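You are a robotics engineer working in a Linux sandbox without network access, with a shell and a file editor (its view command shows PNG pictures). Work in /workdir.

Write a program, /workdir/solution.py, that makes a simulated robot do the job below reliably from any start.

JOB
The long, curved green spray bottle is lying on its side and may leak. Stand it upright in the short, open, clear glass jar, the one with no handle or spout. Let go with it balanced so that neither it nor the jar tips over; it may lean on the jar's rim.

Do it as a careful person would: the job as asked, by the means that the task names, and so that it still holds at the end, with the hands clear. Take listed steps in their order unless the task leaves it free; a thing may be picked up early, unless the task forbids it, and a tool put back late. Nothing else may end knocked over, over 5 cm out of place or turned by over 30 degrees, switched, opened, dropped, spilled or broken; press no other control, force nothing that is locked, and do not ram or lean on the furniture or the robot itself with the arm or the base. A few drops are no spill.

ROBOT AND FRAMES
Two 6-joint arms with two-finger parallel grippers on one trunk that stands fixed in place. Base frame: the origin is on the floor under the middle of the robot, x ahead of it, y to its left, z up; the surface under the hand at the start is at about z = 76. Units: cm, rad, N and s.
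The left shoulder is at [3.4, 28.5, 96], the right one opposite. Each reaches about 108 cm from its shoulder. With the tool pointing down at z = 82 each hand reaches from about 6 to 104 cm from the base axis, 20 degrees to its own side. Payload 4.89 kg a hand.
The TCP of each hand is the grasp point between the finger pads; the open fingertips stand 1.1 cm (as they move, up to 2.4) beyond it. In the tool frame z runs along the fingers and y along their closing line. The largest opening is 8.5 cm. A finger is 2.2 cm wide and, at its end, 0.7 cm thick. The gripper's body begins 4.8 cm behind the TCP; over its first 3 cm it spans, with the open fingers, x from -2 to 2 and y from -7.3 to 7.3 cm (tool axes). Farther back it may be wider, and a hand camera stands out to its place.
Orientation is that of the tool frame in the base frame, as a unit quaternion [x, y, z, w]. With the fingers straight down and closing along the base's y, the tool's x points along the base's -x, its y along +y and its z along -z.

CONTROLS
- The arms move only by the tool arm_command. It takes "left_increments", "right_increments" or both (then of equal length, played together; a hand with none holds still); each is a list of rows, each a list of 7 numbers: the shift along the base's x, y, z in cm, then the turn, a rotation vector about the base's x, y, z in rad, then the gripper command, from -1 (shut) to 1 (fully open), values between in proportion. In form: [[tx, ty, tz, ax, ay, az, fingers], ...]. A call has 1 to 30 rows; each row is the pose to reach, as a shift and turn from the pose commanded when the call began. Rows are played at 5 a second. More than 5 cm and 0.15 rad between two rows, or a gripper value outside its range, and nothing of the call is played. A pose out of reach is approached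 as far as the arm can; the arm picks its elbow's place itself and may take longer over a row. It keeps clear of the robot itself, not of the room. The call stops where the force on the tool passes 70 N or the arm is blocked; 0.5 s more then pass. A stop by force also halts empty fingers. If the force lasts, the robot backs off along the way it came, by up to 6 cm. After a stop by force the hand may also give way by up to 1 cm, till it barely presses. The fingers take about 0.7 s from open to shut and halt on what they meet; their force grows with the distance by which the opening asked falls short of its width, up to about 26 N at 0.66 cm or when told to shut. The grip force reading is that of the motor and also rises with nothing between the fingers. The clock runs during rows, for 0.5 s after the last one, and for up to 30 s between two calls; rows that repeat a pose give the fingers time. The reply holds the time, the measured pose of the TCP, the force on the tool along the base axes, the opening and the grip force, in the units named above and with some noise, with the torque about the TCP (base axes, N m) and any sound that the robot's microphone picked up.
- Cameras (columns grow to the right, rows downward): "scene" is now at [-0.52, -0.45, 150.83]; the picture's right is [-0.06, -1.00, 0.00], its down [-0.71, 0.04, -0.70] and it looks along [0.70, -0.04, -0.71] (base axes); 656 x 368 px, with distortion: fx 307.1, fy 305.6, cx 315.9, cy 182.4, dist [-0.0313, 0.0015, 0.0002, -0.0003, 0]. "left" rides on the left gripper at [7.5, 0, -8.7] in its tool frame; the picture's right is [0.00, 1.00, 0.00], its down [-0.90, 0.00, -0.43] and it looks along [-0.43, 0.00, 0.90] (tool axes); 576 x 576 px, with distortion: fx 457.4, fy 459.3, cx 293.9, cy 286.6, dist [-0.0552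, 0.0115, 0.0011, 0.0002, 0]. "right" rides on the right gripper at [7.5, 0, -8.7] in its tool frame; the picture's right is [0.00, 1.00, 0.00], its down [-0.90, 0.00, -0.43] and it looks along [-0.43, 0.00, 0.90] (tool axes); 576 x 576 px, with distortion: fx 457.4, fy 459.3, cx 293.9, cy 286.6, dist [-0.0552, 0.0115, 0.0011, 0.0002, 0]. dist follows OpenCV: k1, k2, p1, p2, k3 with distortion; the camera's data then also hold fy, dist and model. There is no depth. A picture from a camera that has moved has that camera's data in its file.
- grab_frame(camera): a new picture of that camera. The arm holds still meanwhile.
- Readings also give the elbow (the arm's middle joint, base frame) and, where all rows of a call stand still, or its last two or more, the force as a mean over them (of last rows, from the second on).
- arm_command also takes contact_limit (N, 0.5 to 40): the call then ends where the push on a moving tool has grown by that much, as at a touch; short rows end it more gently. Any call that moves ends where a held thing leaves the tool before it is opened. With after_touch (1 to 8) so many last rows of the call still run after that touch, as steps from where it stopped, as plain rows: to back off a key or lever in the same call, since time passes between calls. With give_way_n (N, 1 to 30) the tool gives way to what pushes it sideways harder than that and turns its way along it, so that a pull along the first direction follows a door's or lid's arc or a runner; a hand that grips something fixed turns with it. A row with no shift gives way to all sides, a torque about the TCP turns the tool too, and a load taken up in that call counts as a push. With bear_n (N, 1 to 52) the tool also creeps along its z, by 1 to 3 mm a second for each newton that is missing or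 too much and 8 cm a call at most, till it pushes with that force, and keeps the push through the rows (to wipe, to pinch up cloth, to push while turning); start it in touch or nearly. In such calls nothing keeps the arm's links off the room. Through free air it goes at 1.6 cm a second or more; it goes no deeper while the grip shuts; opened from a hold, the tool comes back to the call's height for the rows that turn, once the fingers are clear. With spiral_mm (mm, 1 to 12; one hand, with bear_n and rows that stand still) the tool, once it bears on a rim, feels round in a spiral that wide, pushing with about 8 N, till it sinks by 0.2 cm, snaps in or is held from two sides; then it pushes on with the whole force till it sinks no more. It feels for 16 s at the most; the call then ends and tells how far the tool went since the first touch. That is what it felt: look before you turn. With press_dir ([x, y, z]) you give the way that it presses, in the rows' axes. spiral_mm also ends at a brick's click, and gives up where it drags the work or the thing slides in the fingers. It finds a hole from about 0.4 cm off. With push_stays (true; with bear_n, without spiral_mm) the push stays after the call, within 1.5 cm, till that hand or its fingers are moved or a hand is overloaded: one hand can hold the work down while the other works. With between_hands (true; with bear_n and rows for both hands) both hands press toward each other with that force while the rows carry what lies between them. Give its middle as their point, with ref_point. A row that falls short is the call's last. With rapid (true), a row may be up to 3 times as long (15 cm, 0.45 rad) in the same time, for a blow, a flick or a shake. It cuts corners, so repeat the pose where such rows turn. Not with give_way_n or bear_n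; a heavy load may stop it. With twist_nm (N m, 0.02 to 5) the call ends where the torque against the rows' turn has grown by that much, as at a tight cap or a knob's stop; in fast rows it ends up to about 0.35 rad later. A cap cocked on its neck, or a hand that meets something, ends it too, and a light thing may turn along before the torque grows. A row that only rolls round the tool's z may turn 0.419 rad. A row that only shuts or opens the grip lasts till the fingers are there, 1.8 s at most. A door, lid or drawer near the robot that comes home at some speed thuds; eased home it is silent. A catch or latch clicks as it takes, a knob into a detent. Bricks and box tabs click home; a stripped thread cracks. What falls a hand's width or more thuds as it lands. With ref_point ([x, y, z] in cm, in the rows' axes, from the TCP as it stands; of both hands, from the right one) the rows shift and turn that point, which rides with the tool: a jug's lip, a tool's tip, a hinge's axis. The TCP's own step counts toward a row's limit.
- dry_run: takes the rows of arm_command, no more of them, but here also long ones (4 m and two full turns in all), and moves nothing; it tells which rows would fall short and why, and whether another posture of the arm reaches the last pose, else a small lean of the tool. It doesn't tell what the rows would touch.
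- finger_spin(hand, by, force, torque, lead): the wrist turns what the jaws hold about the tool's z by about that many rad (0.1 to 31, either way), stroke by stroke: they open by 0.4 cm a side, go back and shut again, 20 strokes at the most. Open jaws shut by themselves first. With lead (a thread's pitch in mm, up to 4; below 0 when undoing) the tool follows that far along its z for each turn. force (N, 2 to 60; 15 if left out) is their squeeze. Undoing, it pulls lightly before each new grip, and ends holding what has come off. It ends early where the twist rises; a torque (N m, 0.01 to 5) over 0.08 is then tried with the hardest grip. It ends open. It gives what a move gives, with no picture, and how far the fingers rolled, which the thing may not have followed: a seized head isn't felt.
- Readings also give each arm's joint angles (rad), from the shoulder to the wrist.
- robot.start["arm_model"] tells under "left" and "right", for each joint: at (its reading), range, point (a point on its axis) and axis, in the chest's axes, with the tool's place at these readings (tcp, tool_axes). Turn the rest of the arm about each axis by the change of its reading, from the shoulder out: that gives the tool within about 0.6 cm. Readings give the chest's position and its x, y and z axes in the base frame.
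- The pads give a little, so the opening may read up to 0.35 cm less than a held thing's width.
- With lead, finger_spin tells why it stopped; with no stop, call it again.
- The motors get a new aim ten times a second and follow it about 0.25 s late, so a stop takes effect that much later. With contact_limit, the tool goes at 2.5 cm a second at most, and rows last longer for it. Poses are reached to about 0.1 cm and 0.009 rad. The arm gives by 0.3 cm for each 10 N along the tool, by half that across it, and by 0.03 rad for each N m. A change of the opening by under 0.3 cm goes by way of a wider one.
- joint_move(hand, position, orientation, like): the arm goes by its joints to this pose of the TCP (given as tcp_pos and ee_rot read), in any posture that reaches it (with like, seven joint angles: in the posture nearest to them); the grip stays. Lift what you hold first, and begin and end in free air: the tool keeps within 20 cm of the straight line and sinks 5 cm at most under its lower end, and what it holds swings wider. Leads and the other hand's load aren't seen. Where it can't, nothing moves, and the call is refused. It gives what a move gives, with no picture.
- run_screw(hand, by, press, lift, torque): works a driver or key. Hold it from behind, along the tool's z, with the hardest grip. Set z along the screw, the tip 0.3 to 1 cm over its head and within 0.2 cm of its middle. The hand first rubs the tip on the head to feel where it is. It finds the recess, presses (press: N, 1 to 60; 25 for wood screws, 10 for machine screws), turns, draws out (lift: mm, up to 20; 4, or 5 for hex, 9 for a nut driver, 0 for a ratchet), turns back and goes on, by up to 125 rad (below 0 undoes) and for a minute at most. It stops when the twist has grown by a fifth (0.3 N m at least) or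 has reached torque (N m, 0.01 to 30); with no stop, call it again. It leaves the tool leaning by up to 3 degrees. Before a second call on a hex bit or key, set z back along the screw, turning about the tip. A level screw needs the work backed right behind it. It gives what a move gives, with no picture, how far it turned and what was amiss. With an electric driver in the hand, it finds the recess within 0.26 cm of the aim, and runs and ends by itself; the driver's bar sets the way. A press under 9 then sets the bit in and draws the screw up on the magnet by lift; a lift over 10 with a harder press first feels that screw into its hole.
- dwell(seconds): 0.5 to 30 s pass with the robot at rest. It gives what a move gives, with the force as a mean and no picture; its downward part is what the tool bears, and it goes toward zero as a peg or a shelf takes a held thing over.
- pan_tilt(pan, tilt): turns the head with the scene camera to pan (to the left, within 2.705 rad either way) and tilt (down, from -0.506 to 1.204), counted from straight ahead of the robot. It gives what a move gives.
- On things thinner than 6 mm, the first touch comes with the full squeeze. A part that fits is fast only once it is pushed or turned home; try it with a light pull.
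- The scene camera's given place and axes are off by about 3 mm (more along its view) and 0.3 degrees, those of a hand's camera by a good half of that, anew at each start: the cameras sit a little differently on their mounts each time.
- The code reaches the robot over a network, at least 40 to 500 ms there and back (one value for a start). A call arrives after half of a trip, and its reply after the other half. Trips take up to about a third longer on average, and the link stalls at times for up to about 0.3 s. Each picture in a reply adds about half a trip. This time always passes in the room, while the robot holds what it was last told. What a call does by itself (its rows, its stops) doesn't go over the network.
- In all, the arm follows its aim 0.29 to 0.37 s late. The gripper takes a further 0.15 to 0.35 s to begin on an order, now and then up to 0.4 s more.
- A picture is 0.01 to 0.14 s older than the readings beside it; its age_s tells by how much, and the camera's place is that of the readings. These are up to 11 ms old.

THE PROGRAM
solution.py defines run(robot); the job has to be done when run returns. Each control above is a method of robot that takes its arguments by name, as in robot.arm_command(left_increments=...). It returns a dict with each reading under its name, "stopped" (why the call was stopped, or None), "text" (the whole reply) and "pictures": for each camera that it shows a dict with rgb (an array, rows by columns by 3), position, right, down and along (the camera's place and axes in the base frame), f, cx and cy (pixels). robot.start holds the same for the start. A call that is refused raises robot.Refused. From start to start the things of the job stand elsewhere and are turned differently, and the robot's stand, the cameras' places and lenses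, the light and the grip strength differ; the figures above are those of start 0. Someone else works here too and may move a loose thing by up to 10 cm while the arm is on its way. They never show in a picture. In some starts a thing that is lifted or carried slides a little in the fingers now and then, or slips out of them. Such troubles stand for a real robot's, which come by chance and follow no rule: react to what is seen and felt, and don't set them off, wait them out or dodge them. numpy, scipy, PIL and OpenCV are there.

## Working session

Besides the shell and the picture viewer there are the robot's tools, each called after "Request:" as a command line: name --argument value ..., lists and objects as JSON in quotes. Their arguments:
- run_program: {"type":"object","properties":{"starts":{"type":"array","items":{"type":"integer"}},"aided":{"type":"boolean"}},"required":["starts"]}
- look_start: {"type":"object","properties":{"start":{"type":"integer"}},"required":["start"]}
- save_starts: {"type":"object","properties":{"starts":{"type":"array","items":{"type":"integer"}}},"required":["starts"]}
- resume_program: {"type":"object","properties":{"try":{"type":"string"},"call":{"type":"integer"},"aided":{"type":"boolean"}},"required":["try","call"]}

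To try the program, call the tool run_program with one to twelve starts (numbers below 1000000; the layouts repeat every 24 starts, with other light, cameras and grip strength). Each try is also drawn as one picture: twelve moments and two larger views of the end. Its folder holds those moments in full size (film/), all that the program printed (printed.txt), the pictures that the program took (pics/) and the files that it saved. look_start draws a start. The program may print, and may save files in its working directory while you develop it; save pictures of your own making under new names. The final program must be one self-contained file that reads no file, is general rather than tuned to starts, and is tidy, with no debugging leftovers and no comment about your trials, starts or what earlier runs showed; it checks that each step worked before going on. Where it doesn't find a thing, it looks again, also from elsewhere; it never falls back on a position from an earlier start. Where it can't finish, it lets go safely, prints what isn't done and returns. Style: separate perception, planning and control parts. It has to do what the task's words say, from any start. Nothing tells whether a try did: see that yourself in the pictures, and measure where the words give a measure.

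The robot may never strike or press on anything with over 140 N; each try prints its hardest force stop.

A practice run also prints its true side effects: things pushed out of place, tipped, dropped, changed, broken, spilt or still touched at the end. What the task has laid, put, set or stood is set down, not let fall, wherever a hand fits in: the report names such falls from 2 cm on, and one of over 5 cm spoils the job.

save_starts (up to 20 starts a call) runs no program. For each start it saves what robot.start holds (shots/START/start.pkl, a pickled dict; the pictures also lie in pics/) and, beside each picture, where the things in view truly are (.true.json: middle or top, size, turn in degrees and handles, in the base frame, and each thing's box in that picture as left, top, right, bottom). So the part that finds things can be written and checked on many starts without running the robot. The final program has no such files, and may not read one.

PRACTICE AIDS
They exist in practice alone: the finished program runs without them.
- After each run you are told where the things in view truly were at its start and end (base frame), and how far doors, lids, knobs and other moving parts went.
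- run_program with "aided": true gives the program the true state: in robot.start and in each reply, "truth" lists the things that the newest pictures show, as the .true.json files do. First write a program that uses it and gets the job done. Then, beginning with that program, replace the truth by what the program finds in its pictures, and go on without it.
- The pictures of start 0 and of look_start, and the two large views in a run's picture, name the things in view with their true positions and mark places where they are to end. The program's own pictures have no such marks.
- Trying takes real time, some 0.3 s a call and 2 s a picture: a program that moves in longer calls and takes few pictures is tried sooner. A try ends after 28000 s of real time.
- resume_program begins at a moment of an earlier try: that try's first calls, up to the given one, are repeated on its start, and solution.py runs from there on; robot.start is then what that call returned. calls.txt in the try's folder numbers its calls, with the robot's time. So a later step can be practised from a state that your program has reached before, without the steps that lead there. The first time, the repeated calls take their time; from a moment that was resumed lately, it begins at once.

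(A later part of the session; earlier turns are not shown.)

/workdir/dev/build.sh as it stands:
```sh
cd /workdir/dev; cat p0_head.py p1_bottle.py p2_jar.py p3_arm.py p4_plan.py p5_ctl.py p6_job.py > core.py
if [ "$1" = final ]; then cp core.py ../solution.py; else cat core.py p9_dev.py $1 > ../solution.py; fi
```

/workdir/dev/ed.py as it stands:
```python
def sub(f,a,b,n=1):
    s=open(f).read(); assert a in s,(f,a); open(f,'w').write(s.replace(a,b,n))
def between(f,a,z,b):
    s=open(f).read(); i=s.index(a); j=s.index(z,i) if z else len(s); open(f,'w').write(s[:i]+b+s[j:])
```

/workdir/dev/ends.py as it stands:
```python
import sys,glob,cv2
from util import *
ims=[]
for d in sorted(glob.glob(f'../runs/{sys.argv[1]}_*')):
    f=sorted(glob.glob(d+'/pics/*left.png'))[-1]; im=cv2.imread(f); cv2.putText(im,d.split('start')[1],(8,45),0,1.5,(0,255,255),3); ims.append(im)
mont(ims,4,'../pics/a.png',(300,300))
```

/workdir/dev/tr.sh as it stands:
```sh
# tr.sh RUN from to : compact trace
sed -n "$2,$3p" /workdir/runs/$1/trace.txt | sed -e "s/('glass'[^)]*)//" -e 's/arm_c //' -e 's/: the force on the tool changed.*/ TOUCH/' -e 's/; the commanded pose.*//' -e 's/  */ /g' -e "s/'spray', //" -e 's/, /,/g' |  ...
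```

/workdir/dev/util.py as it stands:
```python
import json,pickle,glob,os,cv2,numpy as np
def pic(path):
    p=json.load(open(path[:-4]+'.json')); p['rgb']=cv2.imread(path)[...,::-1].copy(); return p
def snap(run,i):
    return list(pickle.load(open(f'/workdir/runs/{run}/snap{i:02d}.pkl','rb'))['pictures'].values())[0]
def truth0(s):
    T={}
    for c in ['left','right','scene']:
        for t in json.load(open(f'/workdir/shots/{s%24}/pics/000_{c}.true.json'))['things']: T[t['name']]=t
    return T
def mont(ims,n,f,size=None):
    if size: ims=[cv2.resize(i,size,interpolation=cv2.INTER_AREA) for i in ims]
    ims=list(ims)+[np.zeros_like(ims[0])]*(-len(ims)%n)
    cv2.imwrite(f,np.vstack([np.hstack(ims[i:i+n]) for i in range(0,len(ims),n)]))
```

```bash
cd /workdir/dev; for s in 140 44 92; do echo == $s; sh tr.sh 026_start$s 1 900 | tac | sed '/find_rings/q' | tac | grep -v "pic.* right" | sed -e 's/ T \[[^]]*\]//' -e 's/find_held_bottle c \[[^]]*\]//' -e 's/sup.*ERR/ERR/' -e 's/pic.* left \[[^]]*\]//' | cut -c1-150; done; python ends.py 026
```

```text
== 140
 find_rings [101.46 -3.74] 0.27 [112.06 -0.54] 0.14 [98.66 2.96] 0.13 [115.26 6.06] 0.13
131.2 r 17 [100.45,-5.09,100.47] F [-0.3,0.9,-0.5] w 2.98 stopped in row 9 (right hand) TOUCH
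  ([101.4,-5.8,98.9],91.0,89) 
  z [ 0.01 -0.15 0.99] foot [101.02 -3.86 82.43] ERR [-0.17 -0.01 -0.08] pinch [ 1.52 0.01 17.25] tilt 27.7
135.9 r 15 [100.4,-5.13,98.58] F [-1.3,1.5,10.7] w 2.98 
139.8 r 15 [100.43,-5.12,98.24] F [0.1,1.6,11.9] w 2.98 
143.6 r 15 [100.4,-5.04,97.73] F [-0.3,2.4,10.9] w 3.04 
147.5 r 15 [100.35,-5.04,97.34] F [-0.1,2.0,12.3] w 3.04 
151.3 r 15 [100.45,-5.0,96.92] F [2.1,2.8,10.2] w 3.04 
155.2 r 15 [100.43,-5.0,96.56] F [0.7,2.9,13.3] w 3.09 
159.1 r 15 [100.49,-5.02,97.77] F [0.6,3.8,2.4] w 3.09 
163.0 r 15 [100.47,-5.11,98.23] F [0.3,2.8,1.9] w 3.09 
166.8 r 15 [100.51,-5.08,98.44] F [0.5,1.8,1.3] w 3.09 
170.8 r 15 [100.52,-5.08,98.5] F [0.9,1.3,1.1] w 3.09 
  ([101.4,-5.8,96.9],113.0,83) 
  z [ 0.09 -0.19 0.98] foot [99.76 -3.1 80.59] ERR [-0.12 0.02 0.01] pinch [ 1.56 0.05 17.26] tilt 22.7
175.5 r 15 [100.41,-5.0,95.85] F [2.9,3.0,16.5] w 3.03 
179.4 r 15 [100.47,-5.04,94.74] F [1.1,2.9,18.1] w 3.1 
183.2 r 15 [100.41,-5.0,94.34] F [2.5,4.6,20.2] w 3.1 
187.1 r 15 [100.44,-4.99,94.28] F [2.6,2.9,21.6] w 3.1 
191.0 r 15 [100.44,-5.11,95.0] F [-0.2,2.9,0.7] w 3.12 
194.8 r 15 [100.51,-5.11,95.24] F [-0.1,2.1,0.8] w 3.12 
198.7 r 15 [100.47,-5.07,95.37] F [0.6,3.0,-0.2] w 3.12 
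  ([101.3,-5.9,94.0],112.0,82) 
  z [ 0.09 -0.22 0.97] foot [99.68 -2.78 77.77] ERR [-0.07 0.01 0.01] pinch [ 1.65 0.05 16.99] tilt 22.5
203.4 r 15 [100.45,-5.11,94.09] F [1.9,2.3,24.9] w 3.07 
207.2 r 15 [100.46,-5.14,94.03] F [2.3,2.3,25.1] w 3.13 
211.1 r 15 [100.52,-5.07,94.47] F [0.9,2.0,1.3] w 3.13 
214.9 r 15 [100.54,-5.08,94.6] F [1.1,2.1,-0.7] w 3.13 
  ([101.3,-5.9,93.4],112.0,82) 
  z [ 0.1 -0.23 0.97] foot [99.48 -2.6 77.28] ERR [-0.14 0.01 0.08] pinch [ 1.61 -0.04 16.76] tilt 22.1
220.4 r 15 [100.49,-5.18,94.6] F [0.3,0.0,0.7] w 8.47 
223.1 r 9 [93.33,-5.92,98.24] F [-1.1,0.2,-0.5] w 8.47 
225.3 r 7 [79.29,-7.3,109.56] F [0.0,-0.2,0.9] w 8.47 
230.0 dwell r 0 [79.3,-7.29,109.6] F [-0.3,0.1,0.0] w 8.47 
  ([98.8,-5.2,93.5],64.0,90) 
 find_standing_bottle c [98.65 -5.27 93.57] z [-0.12 -0.23 0.97] foot [100.4 -1.91 77.4 ] ERR [-0.15 -0.07 0.07]
>>> Done: the bottle stands in the jar.
== 44
 find_rings [101.54 -3.7 ] 0.27 [111.94 -0.4 ] 0.13 [115.24 6.2 ] 0.12 [107.94 7.4 ] 0.12
127.0 r 17 [100.14,-5.02,100.28] F [0.5,1.1,0.3] w 3.05 stopped in row 10 (right hand) TOUCH
  ([101.2,-5.7,98.8],84.0,90) 
  z [-0.01 -0.15 0.99] foot [101.24 -3.62 82.2 ] ERR [-0.02 0.1 -0.11] pinch [ 1.35 0.29 17.32] tilt 28.4
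131.2 r 15 [100.03,-4.92,98.45] F [-0.1,1.6,9.3] w 3.05 
134.9 r 15 [100.08,-4.92,97.6] F [0.3,2.8,10.4] w 3.05 
138.6 r 15 [100.05,-4.9,96.74] F [0.5,1.9,10.9] w 3.05 
142.4 r 15 [100.06,-4.9,96.47] F [1.4,2.9,11.9] w 3.05 
146.1 r 15 [100.04,-4.91,96.29] F [1.5,2.6,13.0] w 3.05 
149.8 r 15 [100.04,-4.9,96.24] F [0.7,3.2,12.8] w 3.05 
153.5 r 15 [100.09,-4.95,97.53] F [0.4,3.4,2.3] w 3.05 
157.3 r 15 [100.05,-4.98,98.03] F [0.1,1.7,1.6] w 3.05 
161.0 r 15 [100.07,-4.95,98.23] F [-0.8,1.2,1.6] w 3.05 
164.7 r 15 [100.1,-4.98,98.3] F [0.6,1.5,-0.2] w 3.05 
  ([101.2,-5.7,96.7],105.0,85) 
  z [ 0.06 -0.21 0.97] foot [100.02 -2.57 80.33] ERR [-0.05 0.11 -0.07] pinch [ 1.45 0.39 17.32] tilt 24.1
168.9 r 15 [100.08,-4.86,95.36] F [1.4,4.9,13.6] w 3.05 
172.7 r 15 [100.02,-4.91,94.69] F [1.7,1.8,20.3] w 3.05 
176.4 r 15 [100.09,-4.9,94.63] F [1.6,2.9,18.6] w 3.05 
180.1 r 15 [100.08,-4.98,95.19] F [0.5,1.8,1.1] w 3.05 
183.8 r 15 [100.11,-4.96,95.37] F [-0.7,2.1,1.0] w 3.05 
187.6 r 15 [100.1,-4.97,95.46] F [0.4,2.5,-1.0] w 3.05 
  ([101.2,-5.7,93.8],105.0,85) 
  z [ 0.05 -0.21 0.98] foot [100.23 -2.56 77.45] ERR [-0.02 0.15 -0.04] pinch [ 1.44 0.36 17.36] tilt 24.6
192.4 r 15 [100.09,-5.02,95.38] F [-0.5,-0.5,0.3] w 8.52 
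194.7 r 8 [92.98,-5.75,99.13] F [-0.3,-0.7,0.2] w 8.52 
196.8 r 7 [78.84,-7.11,110.34] F [0.2,-0.3,-0.3] w 8.52 
201.4 dwell r 0 [78.87,-7.12,110.35] F [0.4,0.0,0.3] w 8.52 
  ([100.5,-4.7,93.9],93.0,88) 
 find_standing_bottle c [100.6 -4.68 93.73] z [ 0. -0.17 0.98] foot [100.55 -2.37 77.28] ERR [ 0.1 0.02 -0.17]
>>> Done: the bottle stands in the jar.
== 92
 find_rings [101.54 -3.7 ] 0.23 [112.04 -0.7 ] 0.11 [107.94 7.1 ] 0.11 [ 89.14 -16.5 ] 0.10
80.8 r 17 [100.37,-4.95,100.63] F [-0.1,1.3,0.1] w 2.91 stopped in row 10 (right hand) TOUCH
  ([101.3,-5.5,98.7],84.0,90) 
  z [-0.02 -0.15 0.99] foot [101.52 -3.67 81.98] ERR [-0.07 -0.09 -0.22] pinch [ 1.54 0.02 17.91] tilt 25.8
86.0 r 15 [100.27,-4.88,98.65] F [-1.6,2.8,8.6] w 2.91 
89.9 r 15 [100.23,-4.88,97.95] F [-1.9,3.5,11.8] w 2.91 
93.8 r 15 [100.25,-4.88,97.74] F [-0.2,4.0,12.7] w 2.91 
97.7 r 15 [100.31,-4.82,97.31] F [0.0,4.3,12.5] w 2.91 
101.7 r 15 [100.29,-4.81,97.12] F [-1.7,5.6,12.5] w 2.91 
105.6 r 15 [100.32,-4.81,97.04] F [-1.2,5.3,13.2] w 2.91 
109.5 r 15 [100.38,-4.92,98.45] F [0.0,3.7,1.4] w 2.91 
113.5 r 15 [100.35,-5.0,98.8] F [-0.8,2.2,0.0] w 2.91 
117.4 r 15 [100.36,-5.03,98.97] F [0.1,1.8,-0.4] w 2.91 
121.3 r 15 [100.38,-5.02,99.1] F [0.5,2.4,0.5] w 2.91 
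  ([101.3,-5.6,97.1],92.0,88) 
  z [ 0. -0.17 0.99] foot [101.07 -3.38 80.48] ERR [-0.09 -0.01 -0.16] pinch [ 1.53 0.03 17.91] tilt 24.4
126.5 r 15 [100.35,-4.91,95.34] F [0.7,3.7,9.1] w 2.91 
130.4 r 15 [100.31,-5.02,95.1] F [0.5,3.4,19.8] w 2.91 
134.4 r 15 [100.29,-5.01,95.1] F [1.1,1.8,21.8] w 2.91 
138.4 r 15 [100.39,-4.95,95.37] F [1.0,2.8,0.2] w 2.91 
142.4 r 15 [100.45,-4.94,95.49] F [0.9,2.7,0.6] w 2.91 
  ([101.4,-5.5,93.5],92.0,88) 
  z [ 0.01 -0.18 0.98] foot [101.01 -3.06 76.9 ] ERR [-0.12 -0.04 -0.18] pinch [ 1.56 0.04 17.91] tilt 23.8
150.3 r 15 [100.46,-5.06,95.51] F [0.2,0.0,0.8] w 8.54 
153.1 r 9 [93.15,-5.85,98.65] F [0.0,0.6,0.3] w 8.54 
155.2 r 6 [78.53,-7.47,109.04] F [-0.4,-0.4,-0.2] w 8.54 
160.0 dwell r 0 [78.53,-7.46,109.06] F [0.3,0.2,0.3] w 8.54 
  ([101.3,-5.2,93.6],91.0,89) 
 find_standing_bottle c [101.51 -5.28 93.38] z [-0. -0.18 0.98] foot [101.68 -2.8 76.96] ERR [ 0.21 -0.08 -0.22]
>>> Done: the bottle stands in the jar.
```

View /workdir/pics/a.png

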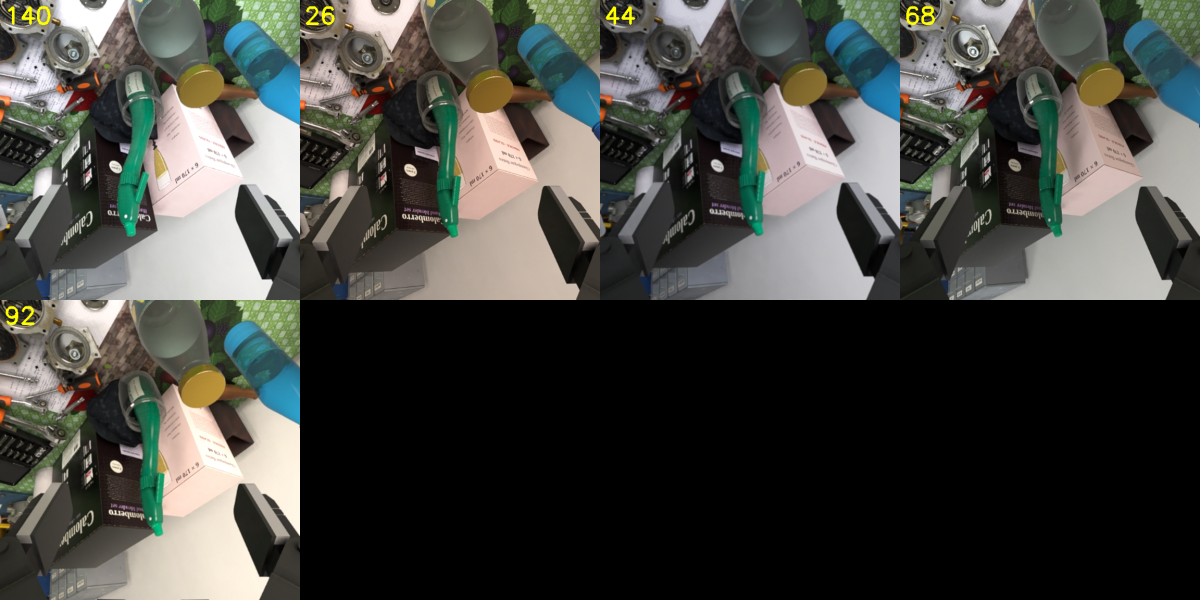

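```bash
cd /workdir/dev && python - <<'E'
from ed import *
between('p5_ctl.py','# Downward forces','\n\nclass Setback','''# Downward forces on the bottle: to feel the floor, to push it home, and to let it just rest.
TOUCH, PUSHES, RESTING = 2.5, (22.0, 25.0, 28.0), 1.0
''')
E
sh build.sh final; cat p1_bottle.py p3_arm.py p4_plan.py; python -m pyflakes ../solution.py 2>&1 | head; awk 'length>100' ../solution.py
```

```text
# ======================================================================================
# Perception
# ======================================================================================

class View:
    """One picture with its camera."""

    def __init__(self, picture):
        self.rgb = cv2.GaussianBlur(np.asarray(picture["rgb"], np.float32), (0, 0), 0.7)
        self.eye = np.asarray(picture["position"], float)
        self.axes = np.c_[picture["right"], picture["down"], picture["along"]]
        self.focal = np.array([picture["f"], picture.get("fy", picture["f"])])
        self.centre = np.array([picture["cx"], picture["cy"]])
        self.dist = picture.get("dist", np.zeros(5))

    def project(self, points):
        local = (points - self.eye) @ self.axes
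        depth = np.maximum(local[..., 2], 0.5)
        x, y = np.clip(local[..., 0] / depth, -3, 3), np.clip(local[..., 1] / depth, -3, 3)
        r2 = np.minimum(x * x + y * y, 2.5)
        k1, k2, p1, p2, k3 = self.dist
        gain = 1 + r2 * (k1 + r2 * (k2 + r2 * k3))
        u = x * gain + 2 * p1 * x * y + p2 * (r2 + 2 * x * x)
        v = y * gain + 2 * p2 * x * y + p1 * (r2 + 2 * y * y)
        return np.stack([u, v], -1) * self.focal + self.centre

    def contains(self, pixels):
        return np.all((pixels > 2) & (pixels < np.array(self.rgb.shape[1::-1]) - 3), -1)

    @cached_property
    def teal(self):
        """0 to 1: how much each pixel has the bottle's bluish green."""
        r, g, b = np.moveaxis(self.rgb, -1, 0)
        tint = np.minimum(b - r, 4 * (g - b)) / (g + 12)
        return np.clip((tint - 0.04) / 0.3, 0, 1)


def sample(image, pixels):
    """Image values at sub-pixel places (rows x columns x 2); zero outside the picture."""
    return cv2.remap(image, pixels.astype(np.float32), None, cv2.INTER_LINEAR)


# ---- The bottle. Its frame: origin in the middle of its foot, z toward the nozzle,
# ---- x toward the belly and the trigger, y out of the label.

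# Round sections: height, offset toward the belly, radius.
SECTIONS = np.array([
    [0.5, 0.00, 2.36], [2, 0.07, 2.39], [4, 0.39, 2.40], [6, 0.97, 2.40], [8, 1.51, 2.38],
    [10, 1.90, 2.26], [12, 2.15, 2.00], [13, 2.15, 1.86], [14, 2.10, 1.70], [15, 1.99, 1.52],
    [16, 1.86, 1.38], [17, 1.73, 1.31], [18, 1.60, 1.29], [19, 1.43, 1.27], [20, 1.19, 1.27],
    [21, 0.86, 1.34], [22, 0.61, 1.41], [24, 0.48, 1.60], [26, 0.40, 1.55], [28, 0.64, 1.56],
    [29, 0.78, 1.45], [30, 0.96, 1.21], [31, 1.21, 0.83], [32, 1.56, 0.62]])
BOTTLE_LENGTH = 32.6
LABEL_TOP, LABEL_SPAN = 6.7, rad(62)
LYING_HEIGHT, LYING_SLOPE = 1.8, 0.042      # of the middle of a lying bottle; nozzle down

LYING_SPREAD = (0.02, 0.3, 0.1, 3.0, 0.1, 3.0)
FREE_SPREAD = (0.3, 0.3, 0.2, 3.0, 3.0, 3.0)

Sighting = namedtuple("Sighting", "pose support")


def spine(height):
    """Middle of the bottle's section at this height."""
    offset = np.interp(height, SECTIONS[:, 0], SECTIONS[:, 1])
    return np.stack([offset, np.zeros_like(offset), height], -1)


def girth(height):
    return np.interp(height, SECTIONS[:, 0], SECTIONS[:, 2])


def side_outline(eye):
    """Points and outward normals where sight lines graze the bottle's green sides."""
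    h = np.arange(1.0, 32.1, 0.5)
    sight, radius = eye - spine(h), girth(h)
    slant, flare = (spine(h + 0.5) - spine(h - 0.5))[:, 0], girth(h + 0.5) - girth(h - 0.5)
    a, b = sight[:, 0] - slant * sight[:, 2], sight[:, 1]
    cosine = (radius + flare * sight[:, 2]) / np.hypot(a, b)
    for side in (-1, 1):
        out = level(np.arctan2(b, a) + side * np.arccos(np.clip(cosine, -1, 1)))
        on_label = (h < LABEL_TOP + 0.5) & (out[:, 1] > np.cos(LABEL_SPAN + rad(18)))
        keep = (np.abs(cosine) < 0.9) & ~on_label
        normals = out - np.outer(slant * out[:, 0] + flare, UP)
        yield (spine(h) + radius[:, None] * out)[keep], unit(normals)[keep]


def end_outline(eye):
    """The same for the green's edges across the bottle: foot, nozzle and top of the label."""
    for height, radius, way, count in ((0.08, 2.18, -1, 32), (32.45, 0.45, 1, 10),
                                       (LABEL_TOP, girth(LABEL_TOP), -1, 48)):
        out = level(np.linspace(0, 2 * np.pi, count, endpoint=False))
        points = spine(height) + radius * out
        sight = unit(eye - points)
        facing = np.sum(sight * out, 1)
        if height == LABEL_TOP:
            keep = (out[:, 1] > np.cos(LABEL_SPAN - rad(10))) & (facing > 0.15)
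        else:
            keep = facing * sight[:, 2] * way < 0
        normals = unit(np.cross(sight, np.cross(UP, out)))
        yield points[keep], (normals * np.sign(normals[:, 2:]) * way)[keep]


def bottle_outline(view, bottle):
    """The outline that a view should show: its points, their pixels and pixel normals."""
    eye = apply(inv(bottle), view.eye)
    points, normals = map(np.vstack, zip(*side_outline(eye), *end_outline(eye)))
    outside, points = apply(bottle, points + 0.1 * normals), apply(bottle, points)
    pixels = view.project(points)
    seen = view.contains(pixels)
    return points[seen], pixels[seen], unit(view.project(outside) - pixels)[seen]


def edge_offsets(view, bottle, reach):
    """How far (cm) the green's true edge lies outside each outline point, looking within
    reach; with that edge's strength and the offset's rates with a turn and shift."""
    points, pixels, normals = bottle_outline(view, bottle)
    if not len(points):
        return np.zeros(0), np.zeros(0), np.zeros((0, 6))
    scale = view.focal[0] / np.maximum((points - view.eye) @ view.axes[:, 2], 3)
    width = int(reach * np.median(scale)) + 5
    steps = np.arange(-width, width + 0.1, 0.5)
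    profile = sample(view.teal, pixels[:, None] + steps[:, None] * normals[:, None])
    fall = cv2.filter2D(profile, -1, np.array([[1, 2, 3, 3, 2, 0, -2, -3, -3, -2, -1]]) / 11)
    best = np.argmax(fall * (1 - 0.5 * (steps / width) ** 2), 1)
    strength = np.clip(fall[np.arange(len(best)), best] * 4 - 0.6, 0, 1)
    push = normals @ view.axes[:, :2].T @ bottle[:3, :3]
    lever = apply(inv(bottle), points) - UP * BOTTLE_LENGTH / 2
    return steps[best] / scale, strength, np.c_[np.cross(lever, push), push]


def fit_bottle(views, guess, spread):
    """Fit the bottle's outline to the views. spread tells how far the guess may be off in
    its turn about, and the shift of its middle along, its own three axes."""
    middle = UP * BOTTLE_LENGTH / 2
    stiffness = np.diag((0.3 / np.asarray(spread)) ** 2)
    bottle, moved = guess, np.zeros(6)
    for reach in (1.5, 1.5, 1.0, 1.0, 0.6, 0.6, 0.4, 0.3, 0.3, 0.3):
        offsets, strength, rates = map(
            np.concatenate, zip(*(edge_offsets(view, bottle, reach) for view in views)))
        weighted = rates.T * strength / (1 + (offsets / (0.4 * reach)) ** 2) ** 2
        step = np.linalg.solve(weighted @ rates + stiffness,
                               weighted @ offsets - stiffness @ moved)
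        moved += step
        bottle = bottle @ shifted(turn_about(step[:3], middle), step[3:])
    return Sighting(bottle, [outline_support(view, bottle) for view in views])


def outline_support(view, bottle):
    """Share of the expected outline at which the view does show an edge of green."""
    offsets, strength, _ = edge_offsets(view, bottle, 0.4)
    pixel = norm(apply(bottle, spine(16.0)) - view.eye) / view.focal[0]
    return np.sum(strength * (np.abs(offsets) < 0.2 + 1.3 * pixel)) / max(len(offsets), 40)


def lying_pose(middle, heading, label_up):
    length = unit(level(heading) - LYING_SLOPE * UP)
    label = unit(across(UP if label_up else -UP, length))
    frame = pose(np.c_[np.cross(label, length), label, length], np.zeros(3))
    return shifted(frame, middle - apply(frame, [1.0, 0.0, BOTTLE_LENGTH / 2]))


def lying_template(heading, label_up, cell):
    """Plan view of a lying bottle: positive on its green, negative just around it."""
    half = int(20 / cell)
    body, green = np.zeros((2, 2 * half + 1, 2 * half + 1), np.uint8)
    bottle = lying_pose(np.zeros(3), heading, label_up)
    for h in np.arange(2.0, 32.1, 0.5):
        centre = np.round((apply(bottle, spine(h))[:2] / cell + half) * 16).astype(int)
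        for image in (body, green) if h > LABEL_TOP + 2 else (body,):
            cv2.circle(image, centre.tolist(), int(16 * (girth(h) / cell - 0.5)), 1, -1, shift=4)
    around = cv2.dilate(body, np.ones((9, 9))) - cv2.dilate(body, np.ones((3, 3)))
    return (green / green.sum() - around / around.sum()).astype(np.float32)


def find_lying_bottle(view, cell=0.5):
    """Search the whole table in one view. Gives a Sighting or None."""
    x, y = np.meshgrid(np.arange(0, 145, cell), np.arange(-105, 105, cell))
    plane = np.stack([x, y, np.full_like(x, TABLE_Z + LYING_HEIGHT)], -1)
    plan = sample(view.teal, view.project(plane))
    matches = []
    for label_up in (True, False):
        for heading in rad(np.arange(0, 360, 5)):
            template = lying_template(heading, label_up, cell)
            _, score, _, corner = cv2.minMaxLoc(cv2.matchTemplate(plan, template, cv2.TM_CCORR))
            column, row = np.add(corner, len(template) // 2)
            matches.append((score, lying_pose(plane[row, column], heading, label_up)))
    matches.sort(key=lambda match: -match[0])
    fits = [fit_bottle([view], guess, LYING_SPREAD) for score, guess in matches[:5] if score > 0.3]
    best = max(fits, key=lambda fit: fit.support[0], default=None)
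    return best if best and best.support[0] > 0.5 else None


def refind_lying_bottle(view, guess):
    """The bottle, if a view shows it lying about as expected; else None."""
    fit = fit_bottle([view], guess, LYING_SPREAD)
    return fit if fit.support[0] > 0.5 else None


def green_match(view, bottle):
    """Coarse agreement of a pose with a view: green inside its outline, none outside."""
    points, pixels, normals = bottle_outline(view, bottle)
    if not len(points):
        return 0.0
    scale = view.focal[0] / norm(points - view.eye, axis=1, keepdims=True)
    depths = np.array([-0.9, -0.6, -0.3, 0.3, 0.6, 0.9])
    profile = sample(view.teal, pixels[:, None] + depths[:, None] * (scale * normals)[:, None])
    return np.sum(profile @ -np.sign(depths)) / 3 / max(len(points), 40)


def best_fit(views, guesses):
    """Fit the few guesses that agree most with the views, and give the best result."""
    ranked = sorted(guesses, key=lambda bottle: -sum(green_match(view, bottle) for view in views))
    fits = [fit_bottle(views, bottle, FREE_SPREAD) for bottle in guesses[:1] + ranked[:4]]
    return max(fits, key=lambda fit: sum(fit.support))


def find_held_bottle(views, tool, guess):
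    """The held bottle, which may have slid along the pads or swung between them, or None."""
    pinch = apply(tool, [0, 0, 1.0])
    fit = best_fit(views, [guess] + [
        turn_about(angle * tool[:3, 1], pinch) @ shifted(guess, -slide * guess[:3, 2])
        for angle in rad(np.arange(-40, 41, 5)) for slide in np.arange(-4.5, 7.6, 1.5)])
    return fit if min(fit.support) > 0.3 and np.mean(fit.support) > 0.5 else None


# ======================================================================================
# Planning
# ======================================================================================

HANDS = ("left", "right")
OTHER = {"left": "right", "right": "left"}
SIDE = {"left": 1.0, "right": -1.0}

OVER_LOW_THINGS = TABLE_Z + 10.0            # no link goes lower
OVER_TALL_THINGS = TABLE_Z + 29.0           # an empty hand travels and looks from above this

HAND_CAMERA = pose(turn(-rad(25.4) * LEFT) @ turn(np.pi / 2 * UP), [7.5, 0, -8.7])
HAND_BALLS = np.array([[0, 4.6, -0.5, 1.8], [0, -4.6, -0.5, 1.8], [0, 4, -6, 3.6],
                       [0, -4, -6, 3.6], [0, 0, -12, 4.6], [7.5, 0, -9.7, 3.2],
                       [-4.3, 0, -9.6, 2.5]])


class ArmModel:
    """Kinematics of one arm, in its elbow-up posture."""

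    def __init__(self, start, hand):
        model = start["arm_model"][hand]
        chest = pose(np.array(start["chest axes"]).T, start["chest position"])
        self.used = norm(model["axis"], axis=1) > 0.5
        self.zero = np.array(model["at"])[self.used]
        self.limits = np.array(model["range"])[self.used]
        self.points = apply(chest, model["point"])[self.used]
        self.axes = unit(np.array(model["axis"])[self.used] @ chest[:3, :3].T)
        tool = chest @ pose(np.array(model["tool_axes"]).T, model["tcp"])
        self.tool = pose(Rotation.from_matrix(tool[:3, :3]).as_matrix(), tool[:3, 3])

    def links(self, joints):
        frames = [np.eye(4)]
        for point, axis, angle in zip(self.points, self.axes, joints - self.zero):
            frames.append(frames[-1] @ turn_about(axis * angle, point))
        return frames[1:]

    def tool_pose(self, joints):
        return self.links(joints)[-1] @ self.tool

    def solve(self, goal):
        """Joint angles for a tool pose, or None if it is out of reach or near a limit."""
        base, shoulder, elbow, wrist = self.points[:4]
        lateral, hinge, along = self.axes[1], self.axes[4], self.tool[:3, 2]
        hand_length = along @ (self.tool[:3, 3] - self.points[4])
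        hub = self.tool[:3, 3] - hand_length * along

        offset, forward = lateral @ (hub - base), np.cross(lateral, UP)
        radial = across(goal[:3, 3] - hand_length * goal[:3, 2] - base, UP)
        if norm(radial) < abs(offset) + 8:
            return None
        yaw = swing(UP, offset * lateral + np.sqrt(radial @ radial - offset ** 2) * forward, radial)
        local = turn_about(-yaw * UP, base) @ goal
        if abs(lateral @ local[:3, 2]) > 0.93:
            return None

        sense = np.sign(hinge @ np.cross(lateral, along))
        new_hinge = sense * unit(np.cross(lateral, local[:3, 2]))
        pitch = swing(lateral, hinge, new_hinge)
        pitched = turn(lateral * pitch)
        bend = swing(new_hinge, pitched @ along, local[:3, 2])
        bent = turn(new_hinge * bend) @ pitched
        roll = swing(bent @ self.axes[5], bent @ self.tool[:3, 0], local[:3, 0])

        upper, fore = across(elbow - shoulder, lateral), across(wrist - elbow, lateral)
        new_wrist = local[:3, 3] - hand_length * local[:3, 2] + pitched @ (wrist - hub)
        span = across(new_wrist - shoulder, lateral)
        cosine = (span @ span - upper @ upper - fore @ fore) / (2 * norm(upper) * norm(fore))
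        if abs(cosine) > np.cos(0.16):
            return None
        fold = np.arccos(cosine) - swing(lateral, upper, fore)
        lift = swing(lateral, upper + turn(lateral * fold) @ fore, span)

        joints = self.zero + [yaw * np.sign(self.axes[0] @ UP), lift, fold,
                              (pitch - lift - fold) * np.sign(self.axes[3] @ lateral), bend, roll]
        middle, half = self.limits.mean(1), np.ptp(self.limits, axis=1) / 2
        off_middle = (joints - middle + np.pi) % (2 * np.pi) - np.pi
        return middle + off_middle if np.all(np.abs(off_middle) < half - 0.02) else None

    def balls(self, joints):
        """Balls (x, y, z, radius) that cover the arm, and those that cover the hand."""
        frames = self.links(joints)
        _, shoulder, elbow, wrist, hinge, flange = map(apply, frames, self.points)
        lateral, tool = frames[0][:3, :3] @ self.axes[1], frames[-1] @ self.tool
        hub = hinge + across(flange - hinge, tool[:3, 2])
        bends = [shoulder, shoulder + across(elbow - shoulder, lateral), elbow, wrist, hinge, hub,
                 flange]
        arm = [np.linspace([*a, radius], [*b, radius], int(norm(b - a) / 5) + 2)
               for a, b, radius in zip(bends, bends[1:], (6.5, 7.5, 5.5, 6.5, 6.5, 5.0))]
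        return np.vstack(arm), np.c_[apply(tool, HAND_BALLS[:, :3]), HAND_BALLS[:, 3]]


def lowest(balls):
    return np.min(balls[:, 2] - balls[:, 3])


def gap(balls, others):
    apart = norm(balls[:, None, :3] - others[:, :3], axis=2)
    return np.min(apart - balls[:, None, 3] - others[:, 3])


def straight_path(start, goal, step=4.0, turn_step=0.1):
    shift, rotation = goal[:3, 3] - start[:3, 3], turn_between(start, goal)
    count = int(max(norm(shift) / step, norm(rotation) / turn_step)) + 1
    return [pose(turn(rotation * t) @ start[:3, :3], start[:3, 3] + shift * t)
            for t in np.arange(1, count + 1) / count]


def rest_pose(hand):
    return pose(turn(np.pi * LEFT), [42.0, 56.0 * SIDE[hand], TABLE_Z + 42.0])


# Of a posture: the hand's lowest and foremost points, the arm's lowest, the gap to obstacles.
Room = namedtuple("Room", "hand_z hand_x arm_z gap")


def is_free(room, ends=()):
    low = [end for end in ends if end.hand_z < OVER_TALL_THINGS + 1]
    as_an_end = (any(room.hand_z > end.hand_z - 1 for end in low)
                 and any(room.hand_x < end.hand_x + 6 for end in low))
    return ((room.hand_z > OVER_TALL_THINGS or as_an_end) and room.arm_z > OVER_LOW_THINGS
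            and room.gap > min([3.0] + [end.gap - 0.8 for end in ends]))


class MotionPlanner:
    """Plans for one arm, which keeps clear of the other arm and of any reserved balls."""

    def __init__(self, models, joints, hand, reserved):
        self.hand, self.model, self.joints = hand, models[hand], joints[hand]
        self.obstacles = np.vstack([*models[OTHER[hand]].balls(joints[OTHER[hand]]), *reserved])

    def room(self, joints):
        arm, hand = self.model.balls(joints)
        return Room(lowest(hand), hand[:, 0].max(), lowest(arm),
                    gap(np.vstack([arm, hand]), self.obstacles))

    def route(self, goal):
        """Tool poses that sweep the joints to the goal, or None. Where an end is not free,
        the way may be as low, as far ahead and as tight as that end."""
        end = self.model.solve(goal)
        if end is None or self.room(end).gap < 1.0:
            return None
        ends = [self.room(self.joints), self.room(end)]
        detours = [shifted(self.model.tool_pose(joints), [-back, 0, rise])
                   for joints in ((self.joints + end) / 2, self.joints, end)
                   for rise in (0, 6, 13, 22) for back in (0, 8, 16, 24)]
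        vias = map(self.model.solve, detours + [rest_pose(self.hand)])
        for via in [[]] + [[q] for q in vias if q is not None]:
            legs = list(zip([self.joints, *via], [*via, end]))
            if all(is_free(self.room(q), ends) for a, b in legs for q in np.linspace(a, b, 14)):
                return [tool for a, b in legs for tool in self.sweep(a, b)][:-1] + [goal]
        return None

    def sweep(self, start, end):
        """Tool poses, one for each row, along an eased straight line between joint angles."""
        count = 2
        while True:
            t = np.linspace(0, 1, count + 1)
            eased = t - 0.7 * np.sin(2 * np.pi * t) / (2 * np.pi)
            tools = [self.model.tool_pose(start + (end - start) * share) for share in eased]
            load = max(max(norm(b[:3, 3] - a[:3, 3]) / 4.6, norm(turn_between(a, b)) / 0.14)
                       for a, b in zip(tools, tools[1:]))
            if load <= 1:
                return tools[1:]
            count = int(count * load) + 1

    def route_to_view(self, eye, target):
        """A route that points the hand camera at the target from the eye, or from as near
        to the eye as the arm gets. The picture may be turned any way."""
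        inward = unit(across(self.model.points[0] - eye, UP))
        for retreat in range(0, 25, 3):
            place = eye + retreat * inward
            along = unit(target - place)
            right = unit(across(LEFT, along))
            options = []
            for roll in rad(np.arange(0, 360, 15)):
                axes = turn(along * roll) @ np.c_[right, np.cross(along, right), along]
                goal = pose(axes, place) @ inv(HAND_CAMERA)
                joints = self.model.solve(goal)
                if joints is not None and is_free(self.room(joints)):
                    options.append((norm(joints - self.joints), goal))
            for _, goal in sorted(options, key=lambda option: option[0])[:4]:
                if route := self.route(goal):
                    return route
        return None


# ---- Where the hand cameras look from. Each post is an eye and a target.

def survey_posts(hand):
    mirror = np.array([1, SIDE[hand], 1])
    return [(mirror * [*eye, TABLE_Z + 46], mirror * [*target, TABLE_Z + 8])
            for eye, target in (((68, 20), (98, 4)), ((66, 34), (95, 34)), ((48, 20), (72, 12)))]


def jar_posts(hand, jar):
    return [(jar + [-before, beside * SIDE[hand], 33], jar + 8 * UP)
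            for before, beside in ((24, 24), (30, 23), (14, 28), (20, 28))]


# ---- Taking the bottle and standing it in the jar. A hold is the bottle's pose in the tool.

NECK = 17.0                                     # grip height: slim and clear of the trigger
GRASP_TILTS = rad([28, 22, 34, 16, 10, -15])    # of the fingers toward the bottle's foot
LIFT = 13.0                                     # of the lying bottle, before it is turned
CARRY_Z = JAR_RIM_Z + 4.0                       # of the foot of the upright bottle
USUAL_HEADING = rad(6)                          # of the fingers at the jar, from straight ahead
RUN_IN = 36.0                                   # it is turned upright this far before the jar
REACH_MARGIN = 1.5                              # kept in hand when a grasp is planned


def grasp_pose(bottle, tilt, twist):
    """Fingers across the neck, leaning toward the foot, with their tips just off the table."""
    footward = turn(twist * UP) @ unit(bottle[:3, :3] @ (spine(NECK - 1.5) - spine(NECK + 1.5)))
    down = unit(across(-UP, footward))
    along = np.cos(tilt) * down + np.sin(tilt) * footward
    x_axis = unit(across(footward, along))
    neck = apply(bottle, spine(NECK))
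    lowest_z = TABLE_Z + 0.25 + 2.4 * abs(along[2]) + 1.1 * abs(x_axis[2])
    depth = max(0.4, (lowest_z - neck[2]) / abs(along[2]))
    return pose(np.c_[x_axis, np.cross(along, x_axis), along], neck - depth * along)


def upright_pose(hold, jar, heading, before=0.0, foot_z=CARRY_Z):
    """Tool pose that has the bottle ready for the jar, so far before it on a heading."""
    tool = inv(hold @ PLUMB)
    facing = turn((heading - swing(UP, AHEAD, tool[:3, 2])) * UP)
    return pose(facing, [*(jar - before * level(heading))[:2], foot_z]) @ tool


def plan_heading(model, hold, jar):
    """The heading nearest to the usual one on which an arm can serve the jar, or None."""
    for heading in USUAL_HEADING + rad(sorted(range(-30, 31, 3), key=abs)):
        postures = [model.solve(upright_pose(hold, jar, heading, *station))
                    for station in ((RUN_IN, CARRY_Z), (-0.5, CARRY_Z), (-0.5, JAR_FLOOR_Z - 1))]
        if all(q is not None and lowest(model.balls(q)[0]) > OVER_LOW_THINGS for q in postures):
            return heading
    return None


def plan_grasp(models, hand, bottle, jar):
    """A tool pose in which a hand can take and lift the bottle, clear of the resting other
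    arm, and then serve the jar (unless that is None). None if there is no such pose."""
    model, other = models[hand], models[OTHER[hand]]
    resting = np.vstack(other.balls(other.solve(rest_pose(OTHER[hand]))))

    def fits(tool):
        joints = model.solve(tool)
        return joints is not None and gap(np.vstack(model.balls(joints)), resting) > 2.0

    def serves(hold):
        return jar is None or plan_heading(model, hold, jar + REACH_MARGIN * AHEAD) is not None

    for tilt in GRASP_TILTS:
        for twist in rad([0, 4, -4, 8, -8]):
            tool = grasp_pose(bottle, tilt, twist)
            stations = (tool, overlook_pose(model, tool), shifted(tool, (LIFT + REACH_MARGIN) * UP),
                        shifted(swivel_pose(tool), REACH_MARGIN * UP))
            if all(map(fits, stations)) and serves(inv(tool) @ bottle):
                return tool
    return None


def plan_hand(models, bottle, jar):
    """A hand that has such a grasp, or None."""
    return next((hand for hand in ("right", "left")
                 if plan_grasp(models, hand, bottle, jar) is not None), None)


def run_in_space(model, tool, hold, jar, heading):
    """Balls that the held bottle fills now, and that it and its arm fill on the way to the jar."""
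    tools = [upright_pose(hold, jar, heading, before) for before in np.linspace(0, RUN_IN, 8)]
    heights = np.arange(0, BOTTLE_LENGTH, 4.0)
    bottles = [np.c_[apply(frame @ hold, spine(heights)), np.full_like(heights, 3.5)]
               for frame in [tool] + tools]
    return bottles + [np.vstack(model.balls(q)) for q in map(model.solve, tools) if q is not None]


def farthest_along(model, tool, shift):
    """A tool pose shifted as far toward that shift as the arm reaches."""
    poses = (shifted(tool, share * shift) for share in np.linspace(1, 0, 13))
    return next((goal for goal in poses if model.solve(goal) is not None), tool)


def overlook_pose(model, grasp):
    """High over a grasp, where the hand's camera sees the whole bottle."""
    return farthest_along(model, grasp, 26 * UP)


def swivel_pose(tool):
    """Over the same place with the fingers straight down: here a held bottle can be turned
    to any side, nozzle high, clear of the table."""
    axis = unit(np.cross(tool[:3, 2], -UP))
    return pose(turn(axis * angle_between(tool[:3, 2], -UP)) @ tool[:3, :3],
                [*tool[:2, 3], TABLE_Z + 23])
python3.13: No module named pyflakes
```

```bash
cd /workdir/dev && cp ../solution.py final_v2.py && python -c "import ast;ast.parse(open('../solution.py').read())" && grep -c "DEV\|pickle\|open(" ../solution.py
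```

```text
0
```

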